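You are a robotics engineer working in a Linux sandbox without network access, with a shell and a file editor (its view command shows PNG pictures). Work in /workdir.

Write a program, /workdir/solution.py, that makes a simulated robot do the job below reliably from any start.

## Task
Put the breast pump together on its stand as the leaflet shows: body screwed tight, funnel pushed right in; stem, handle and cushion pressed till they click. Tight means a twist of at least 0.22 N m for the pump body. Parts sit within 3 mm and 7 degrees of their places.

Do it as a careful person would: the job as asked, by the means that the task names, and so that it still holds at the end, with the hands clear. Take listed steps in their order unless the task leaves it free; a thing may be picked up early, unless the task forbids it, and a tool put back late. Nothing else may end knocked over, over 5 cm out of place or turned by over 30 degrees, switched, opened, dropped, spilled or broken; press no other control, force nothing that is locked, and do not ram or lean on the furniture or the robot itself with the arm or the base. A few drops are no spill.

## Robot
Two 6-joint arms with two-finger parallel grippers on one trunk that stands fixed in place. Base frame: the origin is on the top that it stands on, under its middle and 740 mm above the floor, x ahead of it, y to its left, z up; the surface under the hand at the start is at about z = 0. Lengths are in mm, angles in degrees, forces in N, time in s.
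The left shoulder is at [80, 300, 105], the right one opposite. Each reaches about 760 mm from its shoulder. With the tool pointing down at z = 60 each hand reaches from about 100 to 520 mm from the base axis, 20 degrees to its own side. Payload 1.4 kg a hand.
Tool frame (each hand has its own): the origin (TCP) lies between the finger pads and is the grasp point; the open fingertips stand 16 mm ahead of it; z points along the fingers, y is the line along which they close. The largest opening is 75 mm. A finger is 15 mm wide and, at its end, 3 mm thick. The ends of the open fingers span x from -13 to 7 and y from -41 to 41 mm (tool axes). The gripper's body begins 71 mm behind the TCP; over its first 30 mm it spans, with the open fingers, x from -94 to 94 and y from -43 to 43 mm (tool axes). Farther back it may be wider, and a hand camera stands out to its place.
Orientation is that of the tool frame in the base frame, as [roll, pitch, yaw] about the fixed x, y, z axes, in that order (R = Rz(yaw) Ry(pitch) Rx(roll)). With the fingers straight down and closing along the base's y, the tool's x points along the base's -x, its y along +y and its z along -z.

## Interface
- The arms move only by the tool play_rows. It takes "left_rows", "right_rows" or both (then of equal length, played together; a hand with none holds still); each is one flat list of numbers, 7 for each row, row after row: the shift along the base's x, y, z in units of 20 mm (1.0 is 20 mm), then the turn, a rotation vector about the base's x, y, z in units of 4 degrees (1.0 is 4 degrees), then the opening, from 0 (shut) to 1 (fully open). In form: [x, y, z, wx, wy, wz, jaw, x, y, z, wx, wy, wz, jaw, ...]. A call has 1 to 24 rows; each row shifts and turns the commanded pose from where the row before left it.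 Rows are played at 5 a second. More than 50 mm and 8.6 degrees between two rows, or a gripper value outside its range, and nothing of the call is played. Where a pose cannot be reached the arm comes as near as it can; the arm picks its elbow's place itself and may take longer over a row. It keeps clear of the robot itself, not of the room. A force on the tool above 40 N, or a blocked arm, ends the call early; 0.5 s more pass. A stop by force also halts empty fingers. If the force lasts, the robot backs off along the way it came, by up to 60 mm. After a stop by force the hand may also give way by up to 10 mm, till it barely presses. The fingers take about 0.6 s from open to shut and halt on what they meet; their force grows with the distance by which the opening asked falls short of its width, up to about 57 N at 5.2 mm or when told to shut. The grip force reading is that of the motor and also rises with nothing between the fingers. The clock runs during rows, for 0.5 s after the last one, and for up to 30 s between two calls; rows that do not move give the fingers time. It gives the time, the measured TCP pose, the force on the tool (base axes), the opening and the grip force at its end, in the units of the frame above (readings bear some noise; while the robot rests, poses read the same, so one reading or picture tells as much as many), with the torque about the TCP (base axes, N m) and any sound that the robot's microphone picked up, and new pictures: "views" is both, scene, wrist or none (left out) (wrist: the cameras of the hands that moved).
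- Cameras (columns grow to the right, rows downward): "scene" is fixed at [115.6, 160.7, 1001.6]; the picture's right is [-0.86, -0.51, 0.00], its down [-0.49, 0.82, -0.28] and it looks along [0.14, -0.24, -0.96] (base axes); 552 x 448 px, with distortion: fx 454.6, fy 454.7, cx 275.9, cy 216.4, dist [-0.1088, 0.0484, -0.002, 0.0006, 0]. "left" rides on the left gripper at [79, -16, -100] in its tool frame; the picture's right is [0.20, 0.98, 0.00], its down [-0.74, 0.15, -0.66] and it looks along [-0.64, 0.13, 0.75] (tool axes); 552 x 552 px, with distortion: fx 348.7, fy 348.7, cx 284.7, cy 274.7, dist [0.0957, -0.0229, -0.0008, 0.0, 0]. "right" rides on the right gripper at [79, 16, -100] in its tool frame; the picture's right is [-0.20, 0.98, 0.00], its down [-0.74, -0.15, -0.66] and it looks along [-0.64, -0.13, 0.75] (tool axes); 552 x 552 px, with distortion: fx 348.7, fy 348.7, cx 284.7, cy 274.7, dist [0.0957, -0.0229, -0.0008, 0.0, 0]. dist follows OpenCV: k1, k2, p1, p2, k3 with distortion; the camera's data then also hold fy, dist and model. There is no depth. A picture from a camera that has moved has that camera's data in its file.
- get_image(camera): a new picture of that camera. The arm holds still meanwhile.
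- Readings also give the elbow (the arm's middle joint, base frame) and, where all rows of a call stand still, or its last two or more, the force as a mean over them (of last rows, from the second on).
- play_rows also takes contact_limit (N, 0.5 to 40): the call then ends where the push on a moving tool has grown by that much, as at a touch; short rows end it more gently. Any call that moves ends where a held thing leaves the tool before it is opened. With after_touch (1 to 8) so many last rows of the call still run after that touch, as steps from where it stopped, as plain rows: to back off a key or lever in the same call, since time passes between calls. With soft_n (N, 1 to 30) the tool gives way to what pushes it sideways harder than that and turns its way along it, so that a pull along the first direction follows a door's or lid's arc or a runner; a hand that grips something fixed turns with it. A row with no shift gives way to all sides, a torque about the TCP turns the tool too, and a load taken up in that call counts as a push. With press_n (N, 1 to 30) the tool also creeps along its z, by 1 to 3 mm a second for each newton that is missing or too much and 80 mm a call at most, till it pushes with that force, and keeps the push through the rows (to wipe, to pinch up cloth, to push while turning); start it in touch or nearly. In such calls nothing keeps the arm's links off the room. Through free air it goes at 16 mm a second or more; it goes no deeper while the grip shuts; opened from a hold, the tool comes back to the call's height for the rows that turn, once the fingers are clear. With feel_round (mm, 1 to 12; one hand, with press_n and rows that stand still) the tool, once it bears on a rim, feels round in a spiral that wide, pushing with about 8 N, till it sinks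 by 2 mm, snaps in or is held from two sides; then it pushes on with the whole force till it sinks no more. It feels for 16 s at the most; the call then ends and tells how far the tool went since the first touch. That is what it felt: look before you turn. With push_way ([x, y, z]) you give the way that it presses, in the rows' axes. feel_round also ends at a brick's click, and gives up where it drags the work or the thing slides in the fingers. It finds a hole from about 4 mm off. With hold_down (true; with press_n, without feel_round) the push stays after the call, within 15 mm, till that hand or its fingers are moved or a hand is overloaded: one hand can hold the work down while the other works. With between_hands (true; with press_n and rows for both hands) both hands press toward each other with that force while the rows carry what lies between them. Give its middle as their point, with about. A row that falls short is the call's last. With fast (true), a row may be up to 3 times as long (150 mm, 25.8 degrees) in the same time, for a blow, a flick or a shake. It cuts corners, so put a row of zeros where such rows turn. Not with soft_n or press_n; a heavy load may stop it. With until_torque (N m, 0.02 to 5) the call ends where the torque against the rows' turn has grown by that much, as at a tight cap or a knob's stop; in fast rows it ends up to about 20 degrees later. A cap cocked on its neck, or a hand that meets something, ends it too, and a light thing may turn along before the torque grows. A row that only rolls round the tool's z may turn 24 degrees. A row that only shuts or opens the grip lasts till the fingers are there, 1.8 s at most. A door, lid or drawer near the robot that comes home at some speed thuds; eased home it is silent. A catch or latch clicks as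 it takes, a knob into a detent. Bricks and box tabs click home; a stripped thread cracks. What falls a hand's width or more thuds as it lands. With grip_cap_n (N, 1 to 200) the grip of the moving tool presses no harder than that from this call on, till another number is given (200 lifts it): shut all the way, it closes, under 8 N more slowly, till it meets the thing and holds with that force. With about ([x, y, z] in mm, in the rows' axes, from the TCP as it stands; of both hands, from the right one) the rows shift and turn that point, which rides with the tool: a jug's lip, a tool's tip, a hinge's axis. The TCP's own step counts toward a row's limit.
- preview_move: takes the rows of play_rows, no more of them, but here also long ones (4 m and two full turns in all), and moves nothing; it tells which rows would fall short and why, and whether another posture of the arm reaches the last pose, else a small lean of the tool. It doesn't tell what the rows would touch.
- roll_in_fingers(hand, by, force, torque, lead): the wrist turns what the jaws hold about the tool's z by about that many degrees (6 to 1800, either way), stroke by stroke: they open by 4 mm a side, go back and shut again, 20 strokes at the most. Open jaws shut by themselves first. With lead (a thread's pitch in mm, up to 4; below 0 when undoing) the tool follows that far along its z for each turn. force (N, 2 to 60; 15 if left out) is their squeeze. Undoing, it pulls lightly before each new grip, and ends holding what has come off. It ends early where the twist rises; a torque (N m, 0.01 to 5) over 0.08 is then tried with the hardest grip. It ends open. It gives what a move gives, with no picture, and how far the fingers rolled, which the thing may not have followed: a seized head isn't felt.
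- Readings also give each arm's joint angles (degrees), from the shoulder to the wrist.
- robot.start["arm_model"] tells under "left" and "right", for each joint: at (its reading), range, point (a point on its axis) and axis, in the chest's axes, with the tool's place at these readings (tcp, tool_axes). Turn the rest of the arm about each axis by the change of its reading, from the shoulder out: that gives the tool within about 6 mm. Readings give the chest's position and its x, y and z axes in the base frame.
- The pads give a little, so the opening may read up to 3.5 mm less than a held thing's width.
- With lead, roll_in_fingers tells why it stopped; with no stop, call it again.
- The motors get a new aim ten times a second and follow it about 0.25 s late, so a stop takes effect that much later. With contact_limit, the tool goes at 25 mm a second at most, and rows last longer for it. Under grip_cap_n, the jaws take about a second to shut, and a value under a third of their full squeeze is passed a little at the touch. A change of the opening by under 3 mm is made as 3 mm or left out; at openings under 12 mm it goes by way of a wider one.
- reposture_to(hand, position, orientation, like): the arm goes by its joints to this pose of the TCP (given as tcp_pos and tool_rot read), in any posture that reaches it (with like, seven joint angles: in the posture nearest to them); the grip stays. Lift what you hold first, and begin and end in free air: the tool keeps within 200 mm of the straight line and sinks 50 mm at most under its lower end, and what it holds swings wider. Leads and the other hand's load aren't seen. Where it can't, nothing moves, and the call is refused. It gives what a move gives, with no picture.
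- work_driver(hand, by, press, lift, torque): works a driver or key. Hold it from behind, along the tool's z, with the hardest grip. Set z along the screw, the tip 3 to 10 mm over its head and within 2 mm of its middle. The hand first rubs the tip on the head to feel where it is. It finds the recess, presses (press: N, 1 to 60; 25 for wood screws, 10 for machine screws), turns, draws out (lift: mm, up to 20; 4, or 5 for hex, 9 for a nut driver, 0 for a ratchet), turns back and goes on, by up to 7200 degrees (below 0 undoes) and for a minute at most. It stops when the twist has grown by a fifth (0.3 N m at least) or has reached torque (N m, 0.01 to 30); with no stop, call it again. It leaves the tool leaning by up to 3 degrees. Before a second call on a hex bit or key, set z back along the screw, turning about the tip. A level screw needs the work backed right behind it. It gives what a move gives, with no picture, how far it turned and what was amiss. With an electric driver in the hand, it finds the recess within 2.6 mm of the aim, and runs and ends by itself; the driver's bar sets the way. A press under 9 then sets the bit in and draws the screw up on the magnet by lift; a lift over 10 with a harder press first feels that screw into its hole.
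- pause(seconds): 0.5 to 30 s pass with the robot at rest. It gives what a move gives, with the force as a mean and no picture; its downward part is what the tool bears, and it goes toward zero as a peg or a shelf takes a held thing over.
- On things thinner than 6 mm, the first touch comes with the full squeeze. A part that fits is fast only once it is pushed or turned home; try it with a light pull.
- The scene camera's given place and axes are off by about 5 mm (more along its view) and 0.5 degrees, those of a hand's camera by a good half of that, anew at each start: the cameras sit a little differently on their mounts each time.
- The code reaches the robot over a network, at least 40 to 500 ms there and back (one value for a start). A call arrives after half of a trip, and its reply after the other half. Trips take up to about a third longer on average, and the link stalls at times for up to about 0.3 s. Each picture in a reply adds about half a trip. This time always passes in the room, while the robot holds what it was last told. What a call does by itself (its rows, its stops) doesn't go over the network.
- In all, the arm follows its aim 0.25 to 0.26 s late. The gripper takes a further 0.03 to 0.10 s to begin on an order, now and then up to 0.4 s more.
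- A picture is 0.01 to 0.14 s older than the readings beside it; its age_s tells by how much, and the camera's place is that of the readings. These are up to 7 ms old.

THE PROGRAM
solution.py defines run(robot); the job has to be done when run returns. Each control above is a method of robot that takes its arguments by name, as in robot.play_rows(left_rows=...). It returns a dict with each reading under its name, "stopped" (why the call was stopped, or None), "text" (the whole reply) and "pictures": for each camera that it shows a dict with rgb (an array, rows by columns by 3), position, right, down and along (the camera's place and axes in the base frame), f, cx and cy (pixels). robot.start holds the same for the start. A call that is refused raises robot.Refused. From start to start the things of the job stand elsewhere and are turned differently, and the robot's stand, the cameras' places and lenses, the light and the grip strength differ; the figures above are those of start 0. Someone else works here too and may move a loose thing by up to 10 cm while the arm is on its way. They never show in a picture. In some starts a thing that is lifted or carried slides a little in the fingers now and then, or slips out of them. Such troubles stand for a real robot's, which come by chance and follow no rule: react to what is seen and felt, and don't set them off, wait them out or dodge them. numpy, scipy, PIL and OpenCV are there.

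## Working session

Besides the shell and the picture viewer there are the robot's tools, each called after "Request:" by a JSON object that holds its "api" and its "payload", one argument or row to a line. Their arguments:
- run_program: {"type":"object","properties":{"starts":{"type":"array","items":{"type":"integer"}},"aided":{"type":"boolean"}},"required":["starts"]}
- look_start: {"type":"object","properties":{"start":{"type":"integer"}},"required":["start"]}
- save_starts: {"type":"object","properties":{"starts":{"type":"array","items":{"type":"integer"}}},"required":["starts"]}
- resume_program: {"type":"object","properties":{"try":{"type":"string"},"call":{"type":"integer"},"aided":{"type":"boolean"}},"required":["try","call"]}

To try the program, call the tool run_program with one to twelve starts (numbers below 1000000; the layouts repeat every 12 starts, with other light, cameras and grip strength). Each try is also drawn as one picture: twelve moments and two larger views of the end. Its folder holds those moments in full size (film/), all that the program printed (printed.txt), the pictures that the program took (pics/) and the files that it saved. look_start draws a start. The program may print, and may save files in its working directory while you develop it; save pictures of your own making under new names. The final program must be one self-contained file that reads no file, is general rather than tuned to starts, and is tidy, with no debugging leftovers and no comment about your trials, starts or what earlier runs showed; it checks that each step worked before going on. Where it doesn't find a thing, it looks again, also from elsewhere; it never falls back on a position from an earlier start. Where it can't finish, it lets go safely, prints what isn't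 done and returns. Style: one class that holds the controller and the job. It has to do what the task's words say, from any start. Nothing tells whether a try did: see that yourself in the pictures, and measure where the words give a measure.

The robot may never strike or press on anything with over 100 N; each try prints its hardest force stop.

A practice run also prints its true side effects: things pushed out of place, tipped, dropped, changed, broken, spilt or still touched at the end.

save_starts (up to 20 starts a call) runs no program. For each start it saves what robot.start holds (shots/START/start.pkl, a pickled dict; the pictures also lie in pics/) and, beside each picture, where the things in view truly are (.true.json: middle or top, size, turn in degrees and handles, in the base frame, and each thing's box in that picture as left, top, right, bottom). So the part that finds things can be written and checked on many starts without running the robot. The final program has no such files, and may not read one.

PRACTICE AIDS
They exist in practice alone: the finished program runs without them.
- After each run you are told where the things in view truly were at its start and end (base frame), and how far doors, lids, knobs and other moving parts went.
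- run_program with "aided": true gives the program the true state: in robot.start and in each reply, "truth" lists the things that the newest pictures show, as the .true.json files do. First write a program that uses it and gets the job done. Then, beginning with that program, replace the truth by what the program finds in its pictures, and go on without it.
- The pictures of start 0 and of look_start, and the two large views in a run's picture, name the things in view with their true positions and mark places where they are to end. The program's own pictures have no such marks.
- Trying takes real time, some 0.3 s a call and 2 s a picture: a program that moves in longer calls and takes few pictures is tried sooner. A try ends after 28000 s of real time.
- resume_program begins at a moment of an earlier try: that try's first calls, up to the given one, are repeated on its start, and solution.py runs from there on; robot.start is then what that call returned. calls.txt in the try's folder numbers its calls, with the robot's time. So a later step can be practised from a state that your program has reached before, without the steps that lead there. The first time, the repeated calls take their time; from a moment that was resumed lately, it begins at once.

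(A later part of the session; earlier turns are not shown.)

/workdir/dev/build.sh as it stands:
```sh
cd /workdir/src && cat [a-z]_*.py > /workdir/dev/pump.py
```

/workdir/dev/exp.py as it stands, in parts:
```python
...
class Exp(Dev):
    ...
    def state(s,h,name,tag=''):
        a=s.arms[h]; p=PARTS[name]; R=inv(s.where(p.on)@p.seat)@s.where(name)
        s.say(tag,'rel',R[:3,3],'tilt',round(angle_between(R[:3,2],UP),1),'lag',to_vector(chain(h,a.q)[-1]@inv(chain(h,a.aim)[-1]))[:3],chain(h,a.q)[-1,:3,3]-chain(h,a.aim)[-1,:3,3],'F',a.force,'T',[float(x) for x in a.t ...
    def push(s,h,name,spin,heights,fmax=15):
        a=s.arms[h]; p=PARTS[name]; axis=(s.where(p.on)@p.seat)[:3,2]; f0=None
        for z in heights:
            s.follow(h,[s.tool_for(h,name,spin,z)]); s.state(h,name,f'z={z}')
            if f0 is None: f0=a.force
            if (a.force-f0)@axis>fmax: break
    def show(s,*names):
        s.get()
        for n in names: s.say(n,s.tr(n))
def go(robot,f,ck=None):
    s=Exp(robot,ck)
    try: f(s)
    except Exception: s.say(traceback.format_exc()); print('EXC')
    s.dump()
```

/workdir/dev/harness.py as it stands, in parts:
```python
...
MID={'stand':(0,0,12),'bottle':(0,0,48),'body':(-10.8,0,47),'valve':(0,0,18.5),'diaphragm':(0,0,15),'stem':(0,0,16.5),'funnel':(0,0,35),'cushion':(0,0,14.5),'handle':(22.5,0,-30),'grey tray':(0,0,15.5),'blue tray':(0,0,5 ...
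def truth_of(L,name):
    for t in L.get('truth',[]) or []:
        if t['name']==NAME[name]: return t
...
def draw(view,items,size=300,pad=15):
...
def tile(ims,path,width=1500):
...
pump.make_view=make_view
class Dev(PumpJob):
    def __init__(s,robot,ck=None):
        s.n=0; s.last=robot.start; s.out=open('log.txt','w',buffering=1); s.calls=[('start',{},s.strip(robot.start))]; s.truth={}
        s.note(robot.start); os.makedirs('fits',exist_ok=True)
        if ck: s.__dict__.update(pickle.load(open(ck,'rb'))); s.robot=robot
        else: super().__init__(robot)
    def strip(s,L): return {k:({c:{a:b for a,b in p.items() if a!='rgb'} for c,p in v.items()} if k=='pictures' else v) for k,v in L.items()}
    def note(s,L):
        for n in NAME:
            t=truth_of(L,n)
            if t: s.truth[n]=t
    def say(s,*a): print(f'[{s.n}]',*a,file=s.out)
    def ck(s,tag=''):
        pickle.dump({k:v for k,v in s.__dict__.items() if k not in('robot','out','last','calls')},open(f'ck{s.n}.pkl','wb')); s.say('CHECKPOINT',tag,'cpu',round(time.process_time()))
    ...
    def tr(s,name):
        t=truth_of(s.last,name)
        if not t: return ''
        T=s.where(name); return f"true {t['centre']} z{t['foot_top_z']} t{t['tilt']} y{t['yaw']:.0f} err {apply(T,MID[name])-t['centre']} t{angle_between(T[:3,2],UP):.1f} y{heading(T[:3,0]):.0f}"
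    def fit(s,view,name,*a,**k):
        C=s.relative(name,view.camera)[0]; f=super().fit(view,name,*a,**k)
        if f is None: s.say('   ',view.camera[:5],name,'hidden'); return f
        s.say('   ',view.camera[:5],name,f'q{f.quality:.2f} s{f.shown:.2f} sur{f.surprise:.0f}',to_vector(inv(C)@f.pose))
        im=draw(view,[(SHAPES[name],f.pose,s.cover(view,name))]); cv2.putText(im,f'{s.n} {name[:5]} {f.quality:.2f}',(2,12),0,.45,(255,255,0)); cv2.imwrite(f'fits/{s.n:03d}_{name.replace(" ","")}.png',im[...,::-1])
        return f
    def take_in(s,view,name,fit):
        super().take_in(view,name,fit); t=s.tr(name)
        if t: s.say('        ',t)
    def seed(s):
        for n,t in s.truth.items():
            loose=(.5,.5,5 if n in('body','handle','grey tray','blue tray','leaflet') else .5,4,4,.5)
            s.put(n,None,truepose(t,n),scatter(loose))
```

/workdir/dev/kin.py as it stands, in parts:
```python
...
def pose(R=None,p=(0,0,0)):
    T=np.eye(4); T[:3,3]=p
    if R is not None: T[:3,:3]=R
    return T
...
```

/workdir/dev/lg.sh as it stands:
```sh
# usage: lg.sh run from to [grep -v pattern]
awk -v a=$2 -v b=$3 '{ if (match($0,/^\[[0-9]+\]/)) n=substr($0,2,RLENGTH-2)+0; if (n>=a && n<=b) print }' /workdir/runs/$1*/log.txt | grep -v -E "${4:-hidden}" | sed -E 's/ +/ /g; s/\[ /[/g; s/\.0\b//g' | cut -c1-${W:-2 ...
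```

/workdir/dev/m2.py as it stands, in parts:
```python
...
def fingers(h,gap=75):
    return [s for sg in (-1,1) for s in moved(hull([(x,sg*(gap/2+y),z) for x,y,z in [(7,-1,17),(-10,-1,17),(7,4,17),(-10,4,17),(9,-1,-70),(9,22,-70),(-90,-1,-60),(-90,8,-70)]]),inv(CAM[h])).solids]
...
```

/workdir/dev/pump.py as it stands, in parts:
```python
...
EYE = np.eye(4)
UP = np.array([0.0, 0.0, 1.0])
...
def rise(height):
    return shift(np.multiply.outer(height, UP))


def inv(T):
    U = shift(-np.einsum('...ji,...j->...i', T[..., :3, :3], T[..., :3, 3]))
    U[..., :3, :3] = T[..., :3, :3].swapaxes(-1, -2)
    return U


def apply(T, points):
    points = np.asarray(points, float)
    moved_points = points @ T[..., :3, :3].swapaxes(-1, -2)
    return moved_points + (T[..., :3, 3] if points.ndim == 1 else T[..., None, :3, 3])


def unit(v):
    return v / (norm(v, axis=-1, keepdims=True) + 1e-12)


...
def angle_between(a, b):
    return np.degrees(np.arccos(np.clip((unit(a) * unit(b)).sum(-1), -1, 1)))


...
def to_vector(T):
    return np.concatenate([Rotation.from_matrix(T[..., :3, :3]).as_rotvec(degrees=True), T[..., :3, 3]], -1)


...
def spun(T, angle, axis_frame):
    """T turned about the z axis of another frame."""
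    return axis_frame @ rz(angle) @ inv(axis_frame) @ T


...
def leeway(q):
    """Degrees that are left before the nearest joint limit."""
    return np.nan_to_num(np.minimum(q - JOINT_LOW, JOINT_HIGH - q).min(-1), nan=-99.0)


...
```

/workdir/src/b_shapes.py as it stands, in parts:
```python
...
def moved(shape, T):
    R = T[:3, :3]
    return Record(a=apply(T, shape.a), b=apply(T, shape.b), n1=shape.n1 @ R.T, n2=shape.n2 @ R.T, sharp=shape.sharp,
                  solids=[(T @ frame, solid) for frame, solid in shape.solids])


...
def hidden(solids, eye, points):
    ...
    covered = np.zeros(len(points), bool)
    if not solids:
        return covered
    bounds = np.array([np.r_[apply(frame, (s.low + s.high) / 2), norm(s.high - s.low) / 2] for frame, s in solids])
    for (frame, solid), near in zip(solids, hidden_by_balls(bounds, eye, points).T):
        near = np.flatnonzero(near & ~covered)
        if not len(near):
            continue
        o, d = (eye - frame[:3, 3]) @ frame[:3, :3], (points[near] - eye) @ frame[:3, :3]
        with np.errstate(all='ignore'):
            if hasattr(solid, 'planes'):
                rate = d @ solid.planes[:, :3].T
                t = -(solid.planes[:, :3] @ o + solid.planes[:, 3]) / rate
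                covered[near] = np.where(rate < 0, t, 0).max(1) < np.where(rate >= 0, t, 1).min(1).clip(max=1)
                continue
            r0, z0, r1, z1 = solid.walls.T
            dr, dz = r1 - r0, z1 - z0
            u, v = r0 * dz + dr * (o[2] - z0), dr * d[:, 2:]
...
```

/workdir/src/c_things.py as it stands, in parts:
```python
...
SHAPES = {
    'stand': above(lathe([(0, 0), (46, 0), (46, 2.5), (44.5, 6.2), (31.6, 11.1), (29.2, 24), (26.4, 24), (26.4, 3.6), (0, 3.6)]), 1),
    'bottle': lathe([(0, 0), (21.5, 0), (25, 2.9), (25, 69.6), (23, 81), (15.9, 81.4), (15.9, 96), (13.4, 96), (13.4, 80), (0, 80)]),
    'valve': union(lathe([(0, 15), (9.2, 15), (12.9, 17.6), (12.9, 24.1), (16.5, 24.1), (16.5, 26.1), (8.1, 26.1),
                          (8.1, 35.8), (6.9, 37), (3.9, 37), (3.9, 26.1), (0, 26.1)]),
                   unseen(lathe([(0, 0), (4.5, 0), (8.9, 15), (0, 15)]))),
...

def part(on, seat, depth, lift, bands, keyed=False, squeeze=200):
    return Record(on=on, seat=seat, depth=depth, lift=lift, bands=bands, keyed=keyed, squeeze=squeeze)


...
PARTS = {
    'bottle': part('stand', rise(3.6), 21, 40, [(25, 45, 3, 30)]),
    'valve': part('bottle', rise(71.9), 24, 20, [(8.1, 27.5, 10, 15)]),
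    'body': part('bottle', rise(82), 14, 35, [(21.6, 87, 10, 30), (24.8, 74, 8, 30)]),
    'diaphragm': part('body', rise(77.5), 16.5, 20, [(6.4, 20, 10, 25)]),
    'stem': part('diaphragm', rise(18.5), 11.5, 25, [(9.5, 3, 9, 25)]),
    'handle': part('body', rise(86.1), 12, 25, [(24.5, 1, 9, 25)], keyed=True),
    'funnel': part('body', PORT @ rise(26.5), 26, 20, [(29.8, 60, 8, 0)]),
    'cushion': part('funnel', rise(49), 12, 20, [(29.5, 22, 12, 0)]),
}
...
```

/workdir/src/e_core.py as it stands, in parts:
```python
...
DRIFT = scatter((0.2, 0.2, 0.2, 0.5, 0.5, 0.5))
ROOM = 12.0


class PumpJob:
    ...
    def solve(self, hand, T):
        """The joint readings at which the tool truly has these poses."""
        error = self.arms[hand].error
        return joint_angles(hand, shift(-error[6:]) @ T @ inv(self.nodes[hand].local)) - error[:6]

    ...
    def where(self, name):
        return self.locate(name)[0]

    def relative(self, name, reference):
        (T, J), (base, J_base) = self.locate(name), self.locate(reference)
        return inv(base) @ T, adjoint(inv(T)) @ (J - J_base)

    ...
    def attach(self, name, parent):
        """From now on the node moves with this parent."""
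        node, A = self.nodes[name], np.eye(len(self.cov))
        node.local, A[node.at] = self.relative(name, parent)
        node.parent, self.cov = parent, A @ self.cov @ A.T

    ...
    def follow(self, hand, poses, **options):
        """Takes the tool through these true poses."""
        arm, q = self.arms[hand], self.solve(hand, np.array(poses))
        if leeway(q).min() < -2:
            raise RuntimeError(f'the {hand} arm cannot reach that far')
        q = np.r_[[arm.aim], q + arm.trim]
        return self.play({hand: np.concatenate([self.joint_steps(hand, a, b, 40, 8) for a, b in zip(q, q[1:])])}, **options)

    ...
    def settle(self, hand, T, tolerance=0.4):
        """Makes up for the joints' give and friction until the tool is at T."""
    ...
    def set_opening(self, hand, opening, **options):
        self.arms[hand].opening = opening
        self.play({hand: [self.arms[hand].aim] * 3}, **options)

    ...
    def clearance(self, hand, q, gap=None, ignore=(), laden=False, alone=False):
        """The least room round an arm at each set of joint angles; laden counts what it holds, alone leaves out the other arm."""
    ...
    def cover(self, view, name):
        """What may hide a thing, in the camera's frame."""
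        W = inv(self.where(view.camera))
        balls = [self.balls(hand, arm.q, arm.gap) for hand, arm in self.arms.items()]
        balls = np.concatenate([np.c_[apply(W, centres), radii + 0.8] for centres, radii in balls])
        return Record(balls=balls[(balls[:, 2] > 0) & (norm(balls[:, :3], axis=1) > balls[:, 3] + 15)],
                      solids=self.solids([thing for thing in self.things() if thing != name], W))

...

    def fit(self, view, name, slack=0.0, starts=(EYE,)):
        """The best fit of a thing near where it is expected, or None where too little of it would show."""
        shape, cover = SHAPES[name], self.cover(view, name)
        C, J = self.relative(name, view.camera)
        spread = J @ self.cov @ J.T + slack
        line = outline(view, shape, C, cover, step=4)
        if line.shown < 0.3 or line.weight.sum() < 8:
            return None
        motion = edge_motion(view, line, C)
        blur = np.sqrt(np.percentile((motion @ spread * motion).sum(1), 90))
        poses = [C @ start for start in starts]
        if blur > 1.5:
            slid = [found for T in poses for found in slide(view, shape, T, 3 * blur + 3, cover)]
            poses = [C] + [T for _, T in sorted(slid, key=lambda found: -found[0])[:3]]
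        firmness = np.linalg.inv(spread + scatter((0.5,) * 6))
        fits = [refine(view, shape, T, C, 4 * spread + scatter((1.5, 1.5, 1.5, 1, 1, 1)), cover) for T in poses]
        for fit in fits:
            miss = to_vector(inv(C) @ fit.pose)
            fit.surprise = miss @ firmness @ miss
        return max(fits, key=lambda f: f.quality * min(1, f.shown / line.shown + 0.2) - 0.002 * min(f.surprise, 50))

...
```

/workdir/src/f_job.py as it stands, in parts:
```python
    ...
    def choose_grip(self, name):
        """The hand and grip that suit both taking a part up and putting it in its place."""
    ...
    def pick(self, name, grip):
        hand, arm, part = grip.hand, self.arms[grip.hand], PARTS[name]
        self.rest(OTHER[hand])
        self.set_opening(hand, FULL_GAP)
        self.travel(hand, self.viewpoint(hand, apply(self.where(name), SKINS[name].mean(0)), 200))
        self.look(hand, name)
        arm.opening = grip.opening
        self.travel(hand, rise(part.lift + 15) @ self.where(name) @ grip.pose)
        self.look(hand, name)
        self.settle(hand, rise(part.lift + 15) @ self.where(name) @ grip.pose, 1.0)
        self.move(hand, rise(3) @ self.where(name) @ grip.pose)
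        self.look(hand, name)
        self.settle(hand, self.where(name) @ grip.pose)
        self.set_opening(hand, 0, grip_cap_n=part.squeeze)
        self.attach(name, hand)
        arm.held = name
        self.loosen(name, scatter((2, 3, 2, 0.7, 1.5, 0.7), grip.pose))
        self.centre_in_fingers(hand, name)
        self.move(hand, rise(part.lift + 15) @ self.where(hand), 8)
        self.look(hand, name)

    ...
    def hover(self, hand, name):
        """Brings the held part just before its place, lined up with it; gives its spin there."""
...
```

```bash
sh /workdir/dev/lg.sh 009 14 400
```

```text
[14] left bottle q0.69 s1.00 sur1 [-0.1 -0.1 -0.2 -0.2 0.9 -0.9]
[14] true [405, 180, 52] z[4, 100] t0 y-90 err [0.2 -1.2 -0. ] t0.4 y-90
[21] left bottle q0.48 s0.90 sur7 [-0.5 -0.5 -0.7 2.5 0. -0.7]
[21] true [404, 180, 106] z[58, 154] t0 y-90 err [0.9 -2.2 -0.1] t1.1 y-90
[21] held rel [-221.2 -38. 54.3] tilt 1.1 lag [-0. 0.1 0.2] [-0.6 0.1 -0.3] F [-0.2 -0.7 -2.3] T [-0.04, -0.03, 0] gap 44.8 55.6
[21] CHECKPOINT cpu 4
[23] left stand q0.64 s0.70 sur16 [-0.1 -1.3 0.2 0.7 1. 5.1]
[23] true [407, -47, 12] z[0, 24] t0 y-99 err [0.5 -0.5 0.3] t0.5 y-99
[23] left bottle q0.43 s0.85 sur1 [-0.1 -0.1 -0.6 0.6 -0.2 -0.1]
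[23] true [404, -47, 86] z[37, 135] t1 y-124 err [-0.2 -0.7 1.8] t0.3 y-124
[25] right stand q0.62 s1.00 sur0 [0.5 -0. 0.2 -1. -0.5 1. ]
[25] true [407, -47, 12] z[0, 24] t0 y-99 err [0.4 -0.4 0.3] t0.4 y-99
[25] right bottle q0.47 s0.79 sur6 [0.7 -0.4 -0. -2.7 1.7 -2.1]
[25] true [404, -47, 86] z[37, 135] t1 y-124 err [0.9 -0.9 0.6] t0.2 y-124
[31] left stand q0.66 s0.72 sur9 [-0.4 -0.5 0.1 0.5 -1.7 1.7]
[31] true [407, -47, 12] z[0, 24] t0 y-99 err [0.2 -0.1 0.5] t0.6 y-99
[31] left bottle q0.44 s0.89 sur1 [-0.3 0. 0.9 0.3 -0.5 0. ]
[31] true [408, -45, 77] z[28, 125] t1 y-124 err [-0.2 -1.8 0.3] t0.4 y-124
[32] right stand q0.64 s0.82 sur2 [0.2 0.8 0.1 -0.3 0.2 0.3]
[32] true [407, -47, 12] z[0, 24] t0 y-99 err [0.2 -0. 0.5] t0.5 y-99
[32] right bottle q0.47 s0.77 sur2 [0.4 -0.2 0.1 -1.2 0.4 -0.2]
[32] true [408, -45, 77] z[28, 126] t1 y-124 err [-0.1 -1.8 0.2] t0.4 y-124
[36] CHECKPOINT cpu 5
[37] z=22 rel [-0.5 -0.2 22.8] tilt 0.1 lag [0.1 0.3 0.3] [-1.2 0.3 0.8] F [0.6 -0.9 0.2] T [0.04, -0.02, 0.02] gap 44.6 55.2
[38] z=20 rel [-1.1 -1. 19. ] tilt 0.2 lag [0.2 0.4 0.3] [-1.8 0.9 -1. ] F [1. -2.2 1.2] T [0.01, 0.01, -0.02] gap 44.6 55.1
[39] z=18 rel [-0.8 -1.2 17.4] tilt 0.2 lag [0.2 0.4 0.2] [-2. 0.7 -0.6] F [1.6 -1.9 0.5] T [-0.03, 0.03, 0.04] gap 44.6 55.3
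[40] z=16 rel [-0.5 -0.4 16. ] tilt 0.1 lag [0.1 0.3 0.2] [-1.4 0.3 0. ] F [-1.4 0.8 0.5] T [0, -0.03, 0.01] gap 44.6 54.6
[41] z=14 rel [0.4 -0.4 14.5] tilt 0 lag [0.1 0.2 0.2] [-1.6 -0.5 0.5] F [0.9 0.4 0.8] T [0.07, 0.02, -0.01] gap 44.6 55
[42] z=12 rel [-0.5 0.1 12.7] tilt 0 lag [0.1 0.2 0.3] [-0.9 0.3 0.7] F [1.2 -1.4 1.1] T [0.02, 0.01, -0.02] gap 44.6 54.5
[43] z=10 rel [-0.5 0.1 10.5] tilt 0 lag [0.1 0.2 0.3] [-0.9 0.3 0.5] F [1.5 -1.9 0.5] T [0.09, 0.04, 0.03] gap 44.6 54.4
[44] z=8 rel [0. -0.3 9. ] tilt 0.1 lag [0.1 0.3 0.3] [-1.3 -0.2 1. ] F [-0.6 0. 0.6] T [0.03, 0, 0.04] gap 44.6 55
[45] z=6 rel [-0.7 -0. 6.2] tilt 0 lag [0.1 0.2 0.3] [-1. 0.5 0.2] F [0.9 -2. 1. ] T [0.05, 0.03, -0.01] gap 44.6 55.3
[46] z=4 rel [0. -0.2 4.7] tilt 0 lag [0.1 0.2 0.3] [-1.3 -0.1 0.7] F [0.3 0.1 1.1] T [0.01, 0.01, 0] gap 44.6 55
[47] z=2 rel [-0.1 -0.1 1.9] tilt 0.1 lag [0.1 0.3 0.3] [-1.1 -0.1 -0.1] F [-0.7 -0.8 1.3] T [0.03, 0.06, -0.01] gap 44.6 55.4
[48] z=0 rel [0. -0.5 1.5] tilt 0 lag [0.1 0.2 0.3] [-1.6 -0.1 1.5] F [2.5 -2.8 4.5] T [0.12, 0.11, 0.01] gap 44.6 55.1
[49] z=-2 rel [-0.5 -0.1 1.1] tilt 0.1 lag [0. 0.1 0.3] [-1.3 0.4 3.1] F [2.6 -2.6 7.1] T [0.11, 0.13, 0.02] gap 44.6 55.4
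[50] z=-4 rel [-0.6 0.1 0.7] tilt 0.2 lag [-0.1 0.1 0.3] [-1.1 0.7 4.7] F [1. -2.3 8.8] T [0.17, 0.18, -0.03] gap 44.6 54.7
[51] z=-6 rel [-0.5 0.2 0.5] tilt 0.4 lag [-0.3 -0. 0.3] [-1.2 0.7 6.5] F [0. 0.2 9.9] T [0.21, 0.25, 0] gap 44.6 55
[52] z=-8 rel [-0.5 -0. -0.2] tilt 0.5 lag [-0.3 -0.1 0.3] [-1.5 0.8 7.8] F [0.4 -0.9 13.8] T [0.3, 0.27, 0.01] gap 44.6 55.1
[53] left stand q0.70 s0.77 sur10 [-0.2 -0.4 0.1 -1.3 -1. -1.1]
[53] true [407, -47, 12] z[0, 24] t0 y-99 err [0.2 0.4 0.5] t0.6 y-99
[53] left bottle q0.43 s0.65 sur0 [-0.1 -0. -0.1 0.2 0.1 0. ]
[53] true [407, -45, 54] z[5, 102] t1 y-124 err [0.6 -1.5 -1.3] t0.6 y-124
[54] right stand q0.61 s0.78 sur2 [0.2 0.6 0.1 -0.1 0.5 0.1]
[54] true [407, -47, 12] z[0, 24] t0 y-99 err [0.2 0.4 0.5] t0.5 y-99
[54] right bottle q0.30 s0.43 sur1 [0.3 -0.1 0.1 -0.3 0.4 0.1]
[54] in rel [0.3 0.4 0.6] tilt 0.5 lag [-0.3 -0.1 0.3] [-1.5 0.8 7.8] F [0.4 -0.9 13.8] T [0.3, 0.27, 0.01] gap 44.6 55.1
[58] left stand q0.64 s0.59 sur8 [0.2 -0.4 -0.1 0.1 0.1 2. ]
[58] true [407, -47, 12] z[0, 24] t0 y-99 err [0.2 0.4 0.6] t0.6 y-99
[58] left bottle q0.65 s0.82 sur2 [-0.9 -0.3 0.2 -0.7 -0.7 -0. ]
[58] true [407, -46, 53] z[5, 101] t0 y-125 err [1.4 -0.1 1.3] t1.1 y-124
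[59] right stand q0.61 s0.78 sur1 [0.2 0.5 0.1 -0.1 0.5 0.1]
[59] true [407, -47, 12] z[0, 24] t0 y-99 err [0.2 0.4 0.5] t0.6 y-99
[59] right bottle q0.51 s0.67 sur1 [0.1 0.4 0.2 -0.2 -0.2 -0.5]
[59] true [407, -46, 53] z[5, 101] t0 y-125 err [1.2 0. 1.1] t1 y-124
[59] left rel [-0. 0.6 2. ] tilt 0.5 lag [-0.1 0. 0.1] [-0.2 0. 0.4] F [3. -2.5 0.3] T [-0.02, -0.03, 0] gap 60.7 0
[59] valve left 0.8298112223098568 21.00000000029856
[59] CHECKPOINT valve cpu 6
[63] left valve q0.74 s1.00 sur2 [-0.3 -0.8 -0. -0.6 -0. -1.2]
[63] true [316, 194, 23] z[4, 41] t0 y-164 err [0. 0.5 -0.5] t0.1 y-164
[65] left valve q0.73 s1.00 sur2 [-0.2 -0.6 0.1 -0.5 1. -0.8]
[65] true [316, 194, 23] z[4, 41] t0 y-164 err [0.1 0.2 -0.5] t0.2 y-164
[69] left valve q0.75 s1.00 sur3 [-0.1 -0.9 -0. -0.6 0.8 -0.9]
[69] true [316, 194, 23] z[4, 41] t0 y-164 err [0.2 0.1 -0.6] t0.3 y-164
[76] left valve q0.21 s0.75 sur2 [-1.5 -1.7 0. 0.2 -1.1 0. ]
[76] held rel [-149. -211. -37.4] tilt 1.1 lag [-0.1 0.1 -0. ] [0. 0.5 -1.8] F [-0.2 -0.4 -1.8] T [0.02, -0.03, 0.02] gap 9.4 57.7
[76] CHECKPOINT cpu 7
[78] left bottle q0.63 s0.80 sur3 [-0.2 -0.1 0.5 1.7 -0.7 0.7]
[78] true [407, -46, 53] z[5, 101] t0 y-125 err [1.1 -0.3 1.2] t1 y-124
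[78] left valve q0.25 s0.78 sur14 [-0.9 -0.8 0.1 -0.6 -3.1 0.9]
[80] right bottle q0.50 s0.64 sur1 [-0.5 0.2 -0.1 -0.1 0. -0.5]
[80] true [407, -46, 53] z[5, 101] t0 y-125 err [1.1 -0.4 1.1] t0.9 y-124
[80] right valve q0.46 s0.86 sur0 [-0.1 -0. -0. -0.1 0.3 0.3]
[80] true [409, -45, 134] z[115, 153] t0 y176 err [1.6 0.7 0.8] t0.8 y176
[86] left bottle q0.64 s0.78 sur2 [-0.1 -0.1 -0.5 0.5 -0.9 0. ]
[86] true [407, -46, 53] z[5, 101] t0 y-125 err [1.1 -0.4 1. ] t1 y-124
[86] left valve q0.20 s0.76 sur6 [-0.4 -0.6 0.1 -0.8 -1.7 0.2]
[87] right bottle q0.49 s0.65 sur0 [-0.2 0.3 -0.1 -0.4 -0.2 0. ]
[87] true [407, -46, 53] z[5, 101] t0 y-125 err [1.1 -0.4 1. ] t0.9 y-124
[87] right valve q0.43 s0.83 sur0 [-0.3 -0.1 -0. 0.2 -0.1 0.5]
[87] true [408, -45, 124] z[106, 143] t0 y176 err [1.3 -0.4 1.3] t0.7 y176
[91] CHECKPOINT cpu 8
[92] z=25 rel [0.6 0.2 26.4] tilt 0.1 lag [0.1 0.3 0.3] [-0.5 0. 0.2] F [-0.6 0.8 -1. ] T [0, -0.01, 0.02] gap 9.4 56.5
[93] z=23 rel [0. -0.3 22.7] tilt 0.2 lag [0.3 0.4 0.4] [-0.5 0.5 -1.5] F [3.9 -3.9 2.5] T [0.04, 0.03, -0.03] gap 9.4 56.5
[94] z=21 rel [-0.4 -0.3 20.5] tilt 0.1 lag [0.2 0.4 0.4] [-0.4 1. -1.7] F [3.9 -4.1 2.8] T [0.03, 0.02, 0.01] gap 9.4 57.1
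[95] z=19 rel [0.4 -0.5 19.2] tilt 0.1 lag [0.2 0.4 0.4] [-1. 0.4 -1. ] F [3.5 -4.3 1.6] T [0.03, 0.02, -0.01] gap 9.4 57.3
[96] z=17 rel [0.4 -0.1 17.4] tilt 0.1 lag [0.2 0.4 0.4] [-0.7 0.2 -0.8] F [3.9 -3.6 0.8] T [0, 0.05, 0.02] gap 9.4 57
[97] z=15 rel [0.6 -0.7 14.9] tilt 0.1 lag [0.2 0.4 0.3] [-1.3 0.3 -1.3] F [5. -4.4 2.7] T [0.03, 0.03, -0.01] gap 9.4 57.1
[98] z=13 rel [0.3 -0.3 13. ] tilt 0.1 lag [0.2 0.4 0.4] [-0.7 0.4 -1.2] F [3.1 -3.7 2. ] T [0.02, 0.03, -0.02] gap 9.4 57.6
[99] z=11 rel [-0.2 -0.5 11.9] tilt 0.1 lag [0.2 0.4 0.4] [-0.6 1. -0.3] F [0.6 1.3 -1.1] T [0.02, 0.03, 0] gap 9.4 56.8
[100] z=9 rel [-0. -0.2 9.5] tilt 0.1 lag [0.2 0.4 0.4] [-0.4 0.6 -0.7] F [3.2 -4.2 1.1] T [0.02, 0, 0.02] gap 9.4 57.4
[101] z=7 rel [0.4 -0.8 7.5] tilt 0.2 lag [0.1 0.4 0.3] [-1.2 0.7 -0.7] F [-1.8 2.2 -2.6] T [0.02, 0, 0.01] gap 9.4 57.2
[102] z=5 rel [0.5 -0.2 4.5] tilt 0.2 lag [0.1 0.4 0.3] [-0.7 0.3 -1.7] F [3.1 -2.3 1.9] T [0.02, 0.03, 0.06] gap 9.4 56.5
[103] z=3 rel [0.1 -0.2 2.5] tilt 0.2 lag [0.1 0.4 0.3] [-0.5 0.6 -1.7] F [4.3 -4.9 2.3] T [0.03, 0.04, 0.03] gap 9.4 57.1
[104] z=1 rel [-0.3 -0.1 0.8] tilt 0.2 lag [0.1 0.4 0.4] [-0.3 0.9 -1.4] F [4. -3.3 1.9] T [0.01, 0.02, 0.01] gap 9.4 57.2
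[105] z=-1 rel [-0.3 0.2 0.1] tilt 0.3 lag [-0. 0.2 0.4] [-0.2 0.8 -0.1] F [3.4 -3.4 2.9] T [0.06, 0.03, 0.03] gap 9.4 56.9
[106] z=-3 rel [-0.9 0.1 -0.7] tilt 0.3 lag [-0. 0.1 0.1] [0. 1.5 1.1] F [3. -3. 3.8] T [0.06, 0, 0.01] gap 9.4 57
[107] z=-5 rel [-0.4 -0. -1.3] tilt 0.5 lag [-0.2 -0.1 0.1] [-0.5 1.2 2.5] F [1.9 -2.6 6.6] T [0.12, 0.05, 0.04] gap 9.4 57.4
[108] z=-7 rel [-0.5 0.2 -2.4] tilt 0.6 lag [-0.3 -0.1 0.1] [-0.2 1.3 3.4] F [2.8 -2.8 7.9] T [0.14, 0.09, 0] gap 9.4 57.2
[109] z=-9 rel [0. 0.3 -2.9] tilt 0.8 lag [-0.4 -0.3 0.1] [-0.5 1. 4.9] F [0.6 -0.3 9.7] T [0.16, 0.1, 0.05] gap 9.4 57.6
[110] left bottle q0.46 s0.70 sur2 [0.1 0. 0.2 -0.6 -0.1 -0.7]
[110] true [408, -47, 52] z[4, 100] t0 y-125 err [0.1 0.7 2. ] t0.9 y-124
[110] left valve q0.27 s0.61 sur0 [-0.1 -0.2 0. -0.1 0. 0.1]
[111] right bottle q0.40 s0.58 sur5 [-0.5 -1.1 0.1 -0.4 -0.1 0.4]
[111] true [408, -47, 52] z[4, 100] t0 y-125 err [0.1 0.7 2. ] t1 y-124
[111] right valve q0.43 s0.42 sur0 [0.3 0. -0. 0.2 -0.2 0.2]
[111] true [407, -46, 94] z[75, 113] t1 y177 err [1.5 -0. -0.3] t1.3 y176
[111] in rel [0.3 0.2 -2.7] tilt 0.8 lag [-0.4 -0.3 0.1] [-0.5 1. 4.9] F [0.6 -0.3 9.7] T [0.16, 0.1, 0.05] gap 9.4 57.6
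[115] left bottle q0.72 s0.49 sur1 [-0.3 -0.1 -0.1 -0. 0. 0.5]
[115] true [407, -47, 53] z[5, 101] t0 y-124 err [1.2 0.8 1. ] t1 y-124
[115] left valve q0.70 s0.73 sur3 [-1.2 -1.1 -0.1 -1.2 0.3 -0. ]
[115] true [408, -47, 96] z[77, 114] t0 y179 err [1.2 1. 0.7] t1 y176
[116] right bottle q0.52 s0.49 sur1 [-0.4 0.1 -0.1 -0.2 -0. -0.2]
[116] true [407, -47, 53] z[5, 101] t0 y-124 err [1.2 0.8 1. ] t1 y-124
[116] right valve q0.65 s0.74 sur1 [-0.9 0.1 -0. -0.3 -0.1 -0.1]
[116] true [408, -47, 96] z[77, 114] t0 y179 err [1.4 0.9 0.5] t0.8 y176
[116] left rel [-0.2 0.7 0.1] tilt 0.3 lag [-0.3 -0.1 0.3] [0.2 0.4 0.6] F [-3.7 3.4 -2.1] T [0, -0.01, 0.02] gap 25.4 0.1
[116] CHECKPOINT cpu 8
```

```bash
cd /workdir; python - <<'E'
import sys,glob; sys.path.insert(0,'/workdir/dev')
from harness import *
fs=['021_bottle','023_bottle','023_stand','025_bottle','032_bottle','069_valve','076_valve','080_valve','086_valve','115_valve']
tile([cv2.resize(cv2.imread(f'/workdir/runs/009_start0/fits/{f}.png')[...,::-1],None,fx=1.3,fy=1.3) for f in fs],'/workdir/pics/m.png',1700)
E
```

```text
(no output)
```

View /workdir/pics/m.png

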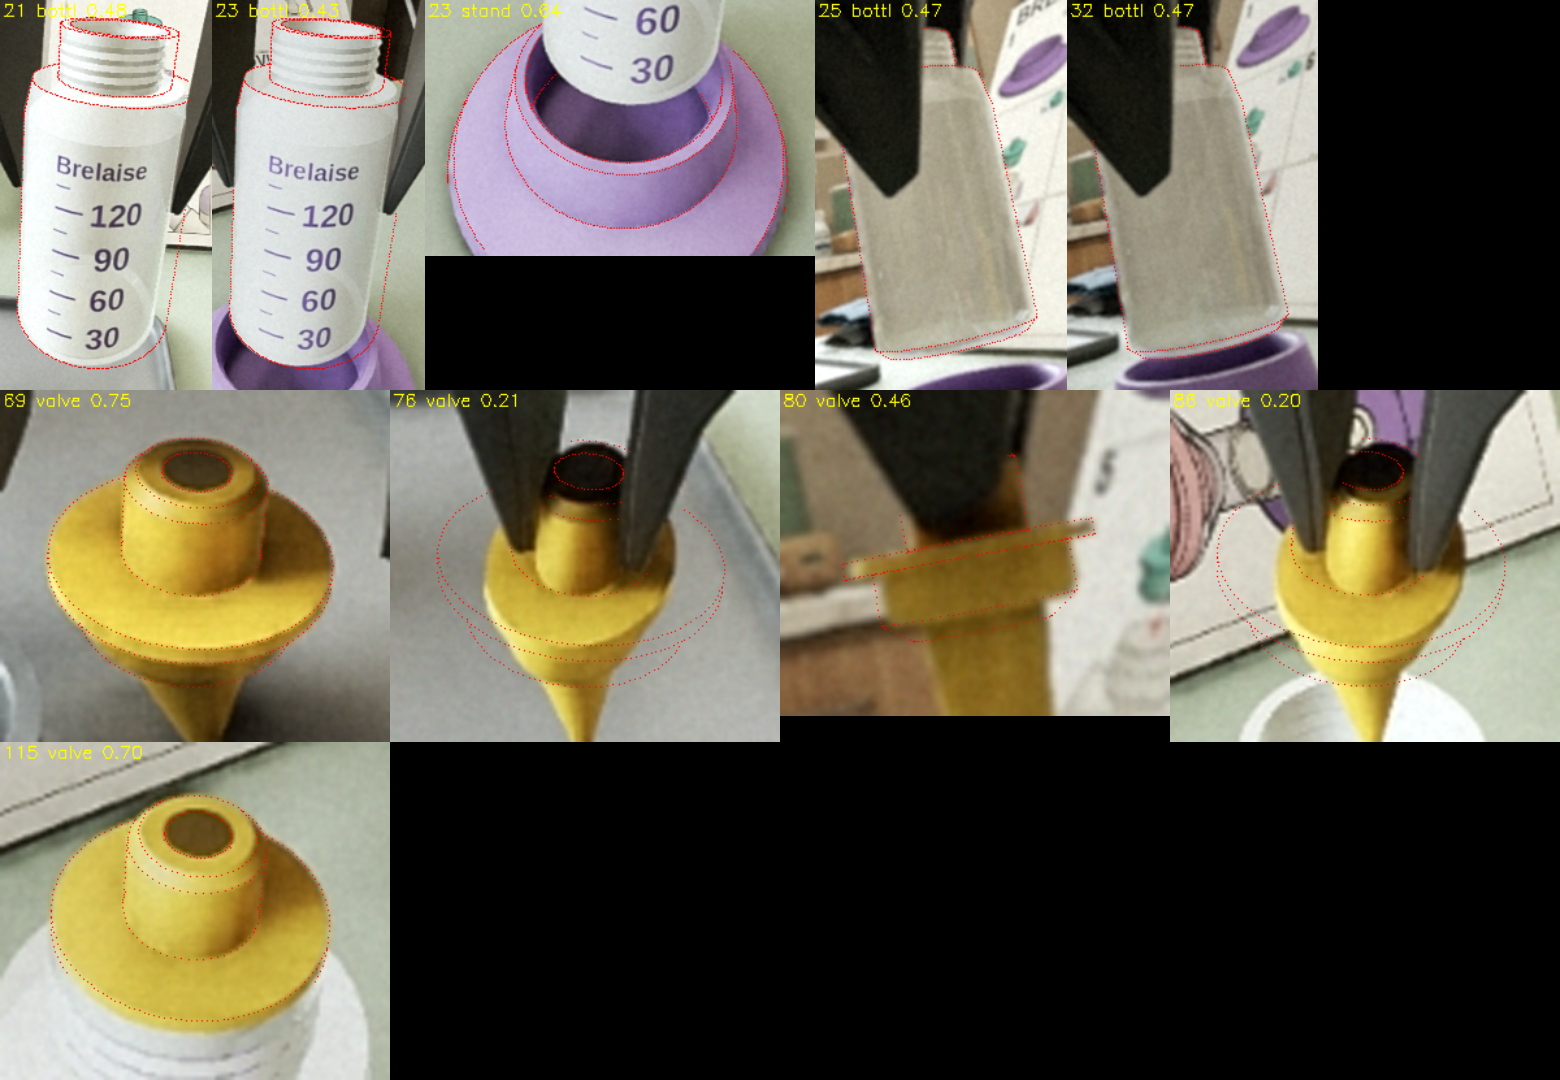

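```bash
cd /workdir; python - <<'E'
s=open('src/b_shapes.py').read()
s=s.replace("""    R = T[:3, :3]
    return Record(a=apply(T, shape.a), b=apply(T, shape.b), n1=shape.n1 @ R.T, n2=shape.n2 @ R.T, sharp=shape.sharp,
""","""    back = np.linalg.inv(T[:3, :3])
    return Record(a=apply(T, shape.a), b=apply(T, shape.b), n1=unit(shape.n1 @ back), n2=unit(shape.n2 @ back), sharp=shape.sharp,
""")
s=s.replace("""        o, d = (eye - frame[:3, 3]) @ frame[:3, :3], (points[near] - eye) @ frame[:3, :3]
""","""        back = np.linalg.inv(frame[:3, :3])
        o, d = back @ (eye - frame[:3, 3]), (points[near] - eye) @ back.T
""")
open('src/b_shapes.py','w').write(s)
s=open('src/e_core.py').read()
s=s.replace("""    def fit(self, view, name,""","""    def shape(self, name):
        \"\"\"A thing's shape as it is now: a soft part is squashed between the fingers.\"\"\"
        for hand, arm in self.arms.items():
            if arm.held == name and PARTS[name].soft:
                across, S = self.relative(hand, name)[0][:3, 1], EYE.copy()
                S[:3, :3] -= np.outer(across, across) * np.clip(1 - (arm.gap + PAD_GIVE) / arm.width, 0, 0.5)
                return moved(SHAPES[name], S)
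        return SHAPES[name]

    def fit(self, view, name,""")
s=s.replace("shape, cover = SHAPES[name], self.cover(view, name)","shape, cover = self.shape(name), self.cover(view, name)")
s=s.replace("ROOM = 12.0","ROOM = 12.0\nPAD_GIVE = 0.8")
open('src/e_core.py','w').write(s)
s=open('src/c_things.py').read()
s=s.replace("keyed=False, squeeze=200):","squeeze, soft=False, keyed=False):").replace("squeeze=squeeze)","squeeze=squeeze, soft=soft)")
s=s.replace("rise(3.6), 21, 40, [(25, 45, 3, 30)])","rise(5), 19, 40, [(25, 45, 3, 30)], 15, soft=True)")
s=s.replace("[(8.1, 27.5, 10, 15)])","[(8.1, 27.5, 10, 15)], 10, soft=True)")
s=s.replace("[(21.6, 87, 10, 30), (24.8, 74, 8, 30)])","[(21.6, 87, 10, 30)], 200)")
s=s.replace("[(6.4, 20, 10, 25)])","[(6.4, 20, 10, 25)], 10, soft=True)").replace("[(9.5, 3, 9, 25)])","[(9.5, 3, 9, 25)], 200)").replace("25)], keyed","25)], 200, keyed").replace("[(29.8, 60, 8, 0)])","[(29.8, 60, 8, 0)], 200)").replace("[(29.5, 22, 12, 0)])","[(29.5, 22, 12, 0)], 10, soft=True)")
s=s.replace("(26.4, 3.6), (0, 3.6)","(26.4, 4.2), (0, 4.2)")
open('src/c_things.py','w').write(s)
s=open('src/f_job.py').read()
s=s.replace("        arm.held = name\n","        arm.held, arm.width = name, grip.width\n")
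open('src/f_job.py','w').write(s)
s=open('dev/harness.py').read()
s=s.replace("draw(view,[(SHAPES[name],","draw(view,[(s.shape(name),").replace("loose=(.5,.5,5","loose=(.15,.15,5")
s=s.replace("""        if t: s.say('        ',t)""","""        if t and s.verbose: s.say('        ',t)""").replace("class Dev(PumpJob):\n","class Dev(PumpJob):\n    verbose=False\n")
s=s.replace("""to_vector(inv(C)@f.pose))
""","""to_vector(inv(C)@f.pose),s.brief(name))
""").replace("""    def fit(s,""","""    def brief(s,name):
        t=truth_of(s.last,name)
        return f"e{apply(s.where(name),MID[name])-t['centre']} t{t['tilt']}" if t else ''
    def fit(s,""")
open('dev/harness.py','w').write(s)
s=open('dev/exp.py').read()
s=s.replace("for n in names: s.say(n,s.tr(n))","s.say('   TRUE',*[f\"{n} {t['centre']} z{t['foot_top_z']} t{t['tilt']} y{t['yaw']:.0f} |\" for n in names for t in [truth_of(s.last,n)] if t])")
open('dev/exp.py','w').write(s)
E
sh dev/build.sh; tail -3 runs/009*/calls.txt
cat > /workdir/solution.py <<'E'
import sys; sys.path.insert(0,'/workdir/dev')
from exp import *
def f(s):
    name='body'
    g=s.choose_grip(name); h=g.hand; a=s.arms[h]; s.say(name,h,g.cost,angle_between(g.pose[:3,2],-UP))
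    s.pick(name,g); s.state(h,name,'held')
    spin=s.hover(h,name); s.ck(); d=PARTS[name].depth
    s.push(h,name,spin,np.arange(d+1,-10,-3.),8); s.show('stand','bottle','valve','body'); s.ck()
    for k in range(6):
        T=s.where(h); ax=s.where('bottle'); z=(inv(ax)@s.where(name))[2,3]
        A=np.arange(0,-150,-5); Ts=spun(T,A,ax); ok=(leeway(s.solve(h,Ts))>4)&(s.clearance(h,np.nan_to_num(s.solve(h,Ts)),ignore=['body'])>2); end=A[ok.argmin()-1]; s.say('turn',end)
        for b in np.linspace(0,end,4):
            s.follow(h,[rise(-5)@spun(T,c,ax) for c in np.minimum(np.linspace(b+20,b,5),0)[(b==0)*4:]]); s.state(h,name,f'a={b:.0f}')
        s.show('stand','bottle','valve','body')
        s.follow(h,[s.where(h)]); s.attach(name,'bottle'); s.set_opening(h,60); s.ck()
        T=s.where(h); A=np.arange(0,170,5); Ts=spun(T,A,ax); ok=(leeway(s.solve(h,Ts))>4)&(s.clearance(h,np.nan_to_num(s.solve(h,Ts)),ignore=['body'])>2); n=ok.argmin()
        s.follow(h,list(Ts[:n])); s.settle(h,Ts[n-1]); s.set_opening(h,0); s.attach(name,h)
def run(robot): go(robot,f,'/workdir/runs/009_start0/ck116.pkl')
E
```

```text
114 131.3 s play_rows
115 131.5 s get_image
116 131.9 s get_image
```

Request:
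{"api": "resume_program", "payload": {
  "try": "009_start0",
  "call": 116,
  "aided": true
}}

```text
start 0: the program ran to its end; ended at 304 s after 114 calls; force stops 0; side effects: none; picture: runs/010_start0/film.png
truly, at the start (base frame, mm): pump stand middle [407.0, -47.0, 12.0], turned -99.0 degrees; milk collecting bottle middle [405.0, 180.0, 52.0], turned -90.0 degrees; duckbill valve middle [316.0, 194.0, 23.0], turned -164.0 degrees; pump diaphragm middle [294.0, -163.0, 15.0], turned -10.0 degrees; pump funnel middle [354.0, -282.0, 39.0], turned -91.0 degrees; pump body middle [395.0, 285.0, 51.0], turned -90.0 degrees; pull stem middle [276.0, -338.0, 21.0], turned -91.0 degrees; pump handle middle [415.0, -355.0, 56.0], turned -91.0 degrees; funnel cushion middle [339.0, -384.0, 19.0], turned -91.0 degrees; blue drying tray middle [348.0, -334.0, 53.0], turned -91.0 degrees; grey drying tray middle [350.0, 240.0, 16.0], turned -90.0 degrees; folded blue t-shirt middle [594.0, 344.0, 30.0], turned 91.0 degrees; folded grey t-shirt middle [598.0, 351.0, 10.0], turned 89.0 degrees; yellow whale t-shirt middle [604.0, -447.0, 33.0], its own corners (two of the hem, then the upper outer ends) [[692.0, -412.0, 13.0], [610.0, -407.0, 2.0], [527.0, -379.0, 4.0], [639.0, -539.0, 1.0]], the middle of its top edge [523.0, -485.0, 6.0], 21% lying open; breast pump leaflet middle [621.0, 5.0, 133.0], turned -87.0 degrees
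truly, at the end (base frame, mm): pump stand middle [407.0, -47.0, 12.0], turned -100.0 degrees; milk collecting bottle middle [399.0, -47.0, 56.0], turned -128.0 degrees; pump diaphragm middle [294.0, -163.0, 15.0], turned -10.0 degrees; pump funnel middle [354.0, -282.0, 39.0], turned -91.0 degrees; pump body middle [387.0, -37.0, 142.0], turned -120.0 degrees; pull stem middle [276.0, -338.0, 21.0], turned -91.0 degrees; pump handle middle [415.0, -355.0, 56.0], turned -91.0 degrees; breast pump leaflet middle [621.0, 5.0, 133.0], turned -87.0 degrees; blue drying tray middle [348.0, -334.0, 53.0], turned -91.0 degrees; grey drying tray middle [350.0, 240.0, 16.0], turned -90.0 degrees; yellow whale t-shirt middle [604.0, -447.0, 33.0], its own corners (two of the hem, then the upper outer ends) [[692.0, -412.0, 13.0], [610.0, -407.0, 2.0], [527.0, -379.0, 4.0], [639.0, -539.0, 1.0]], the middle of its top edge [523.0, -485.0, 6.0], 21% lying open
```

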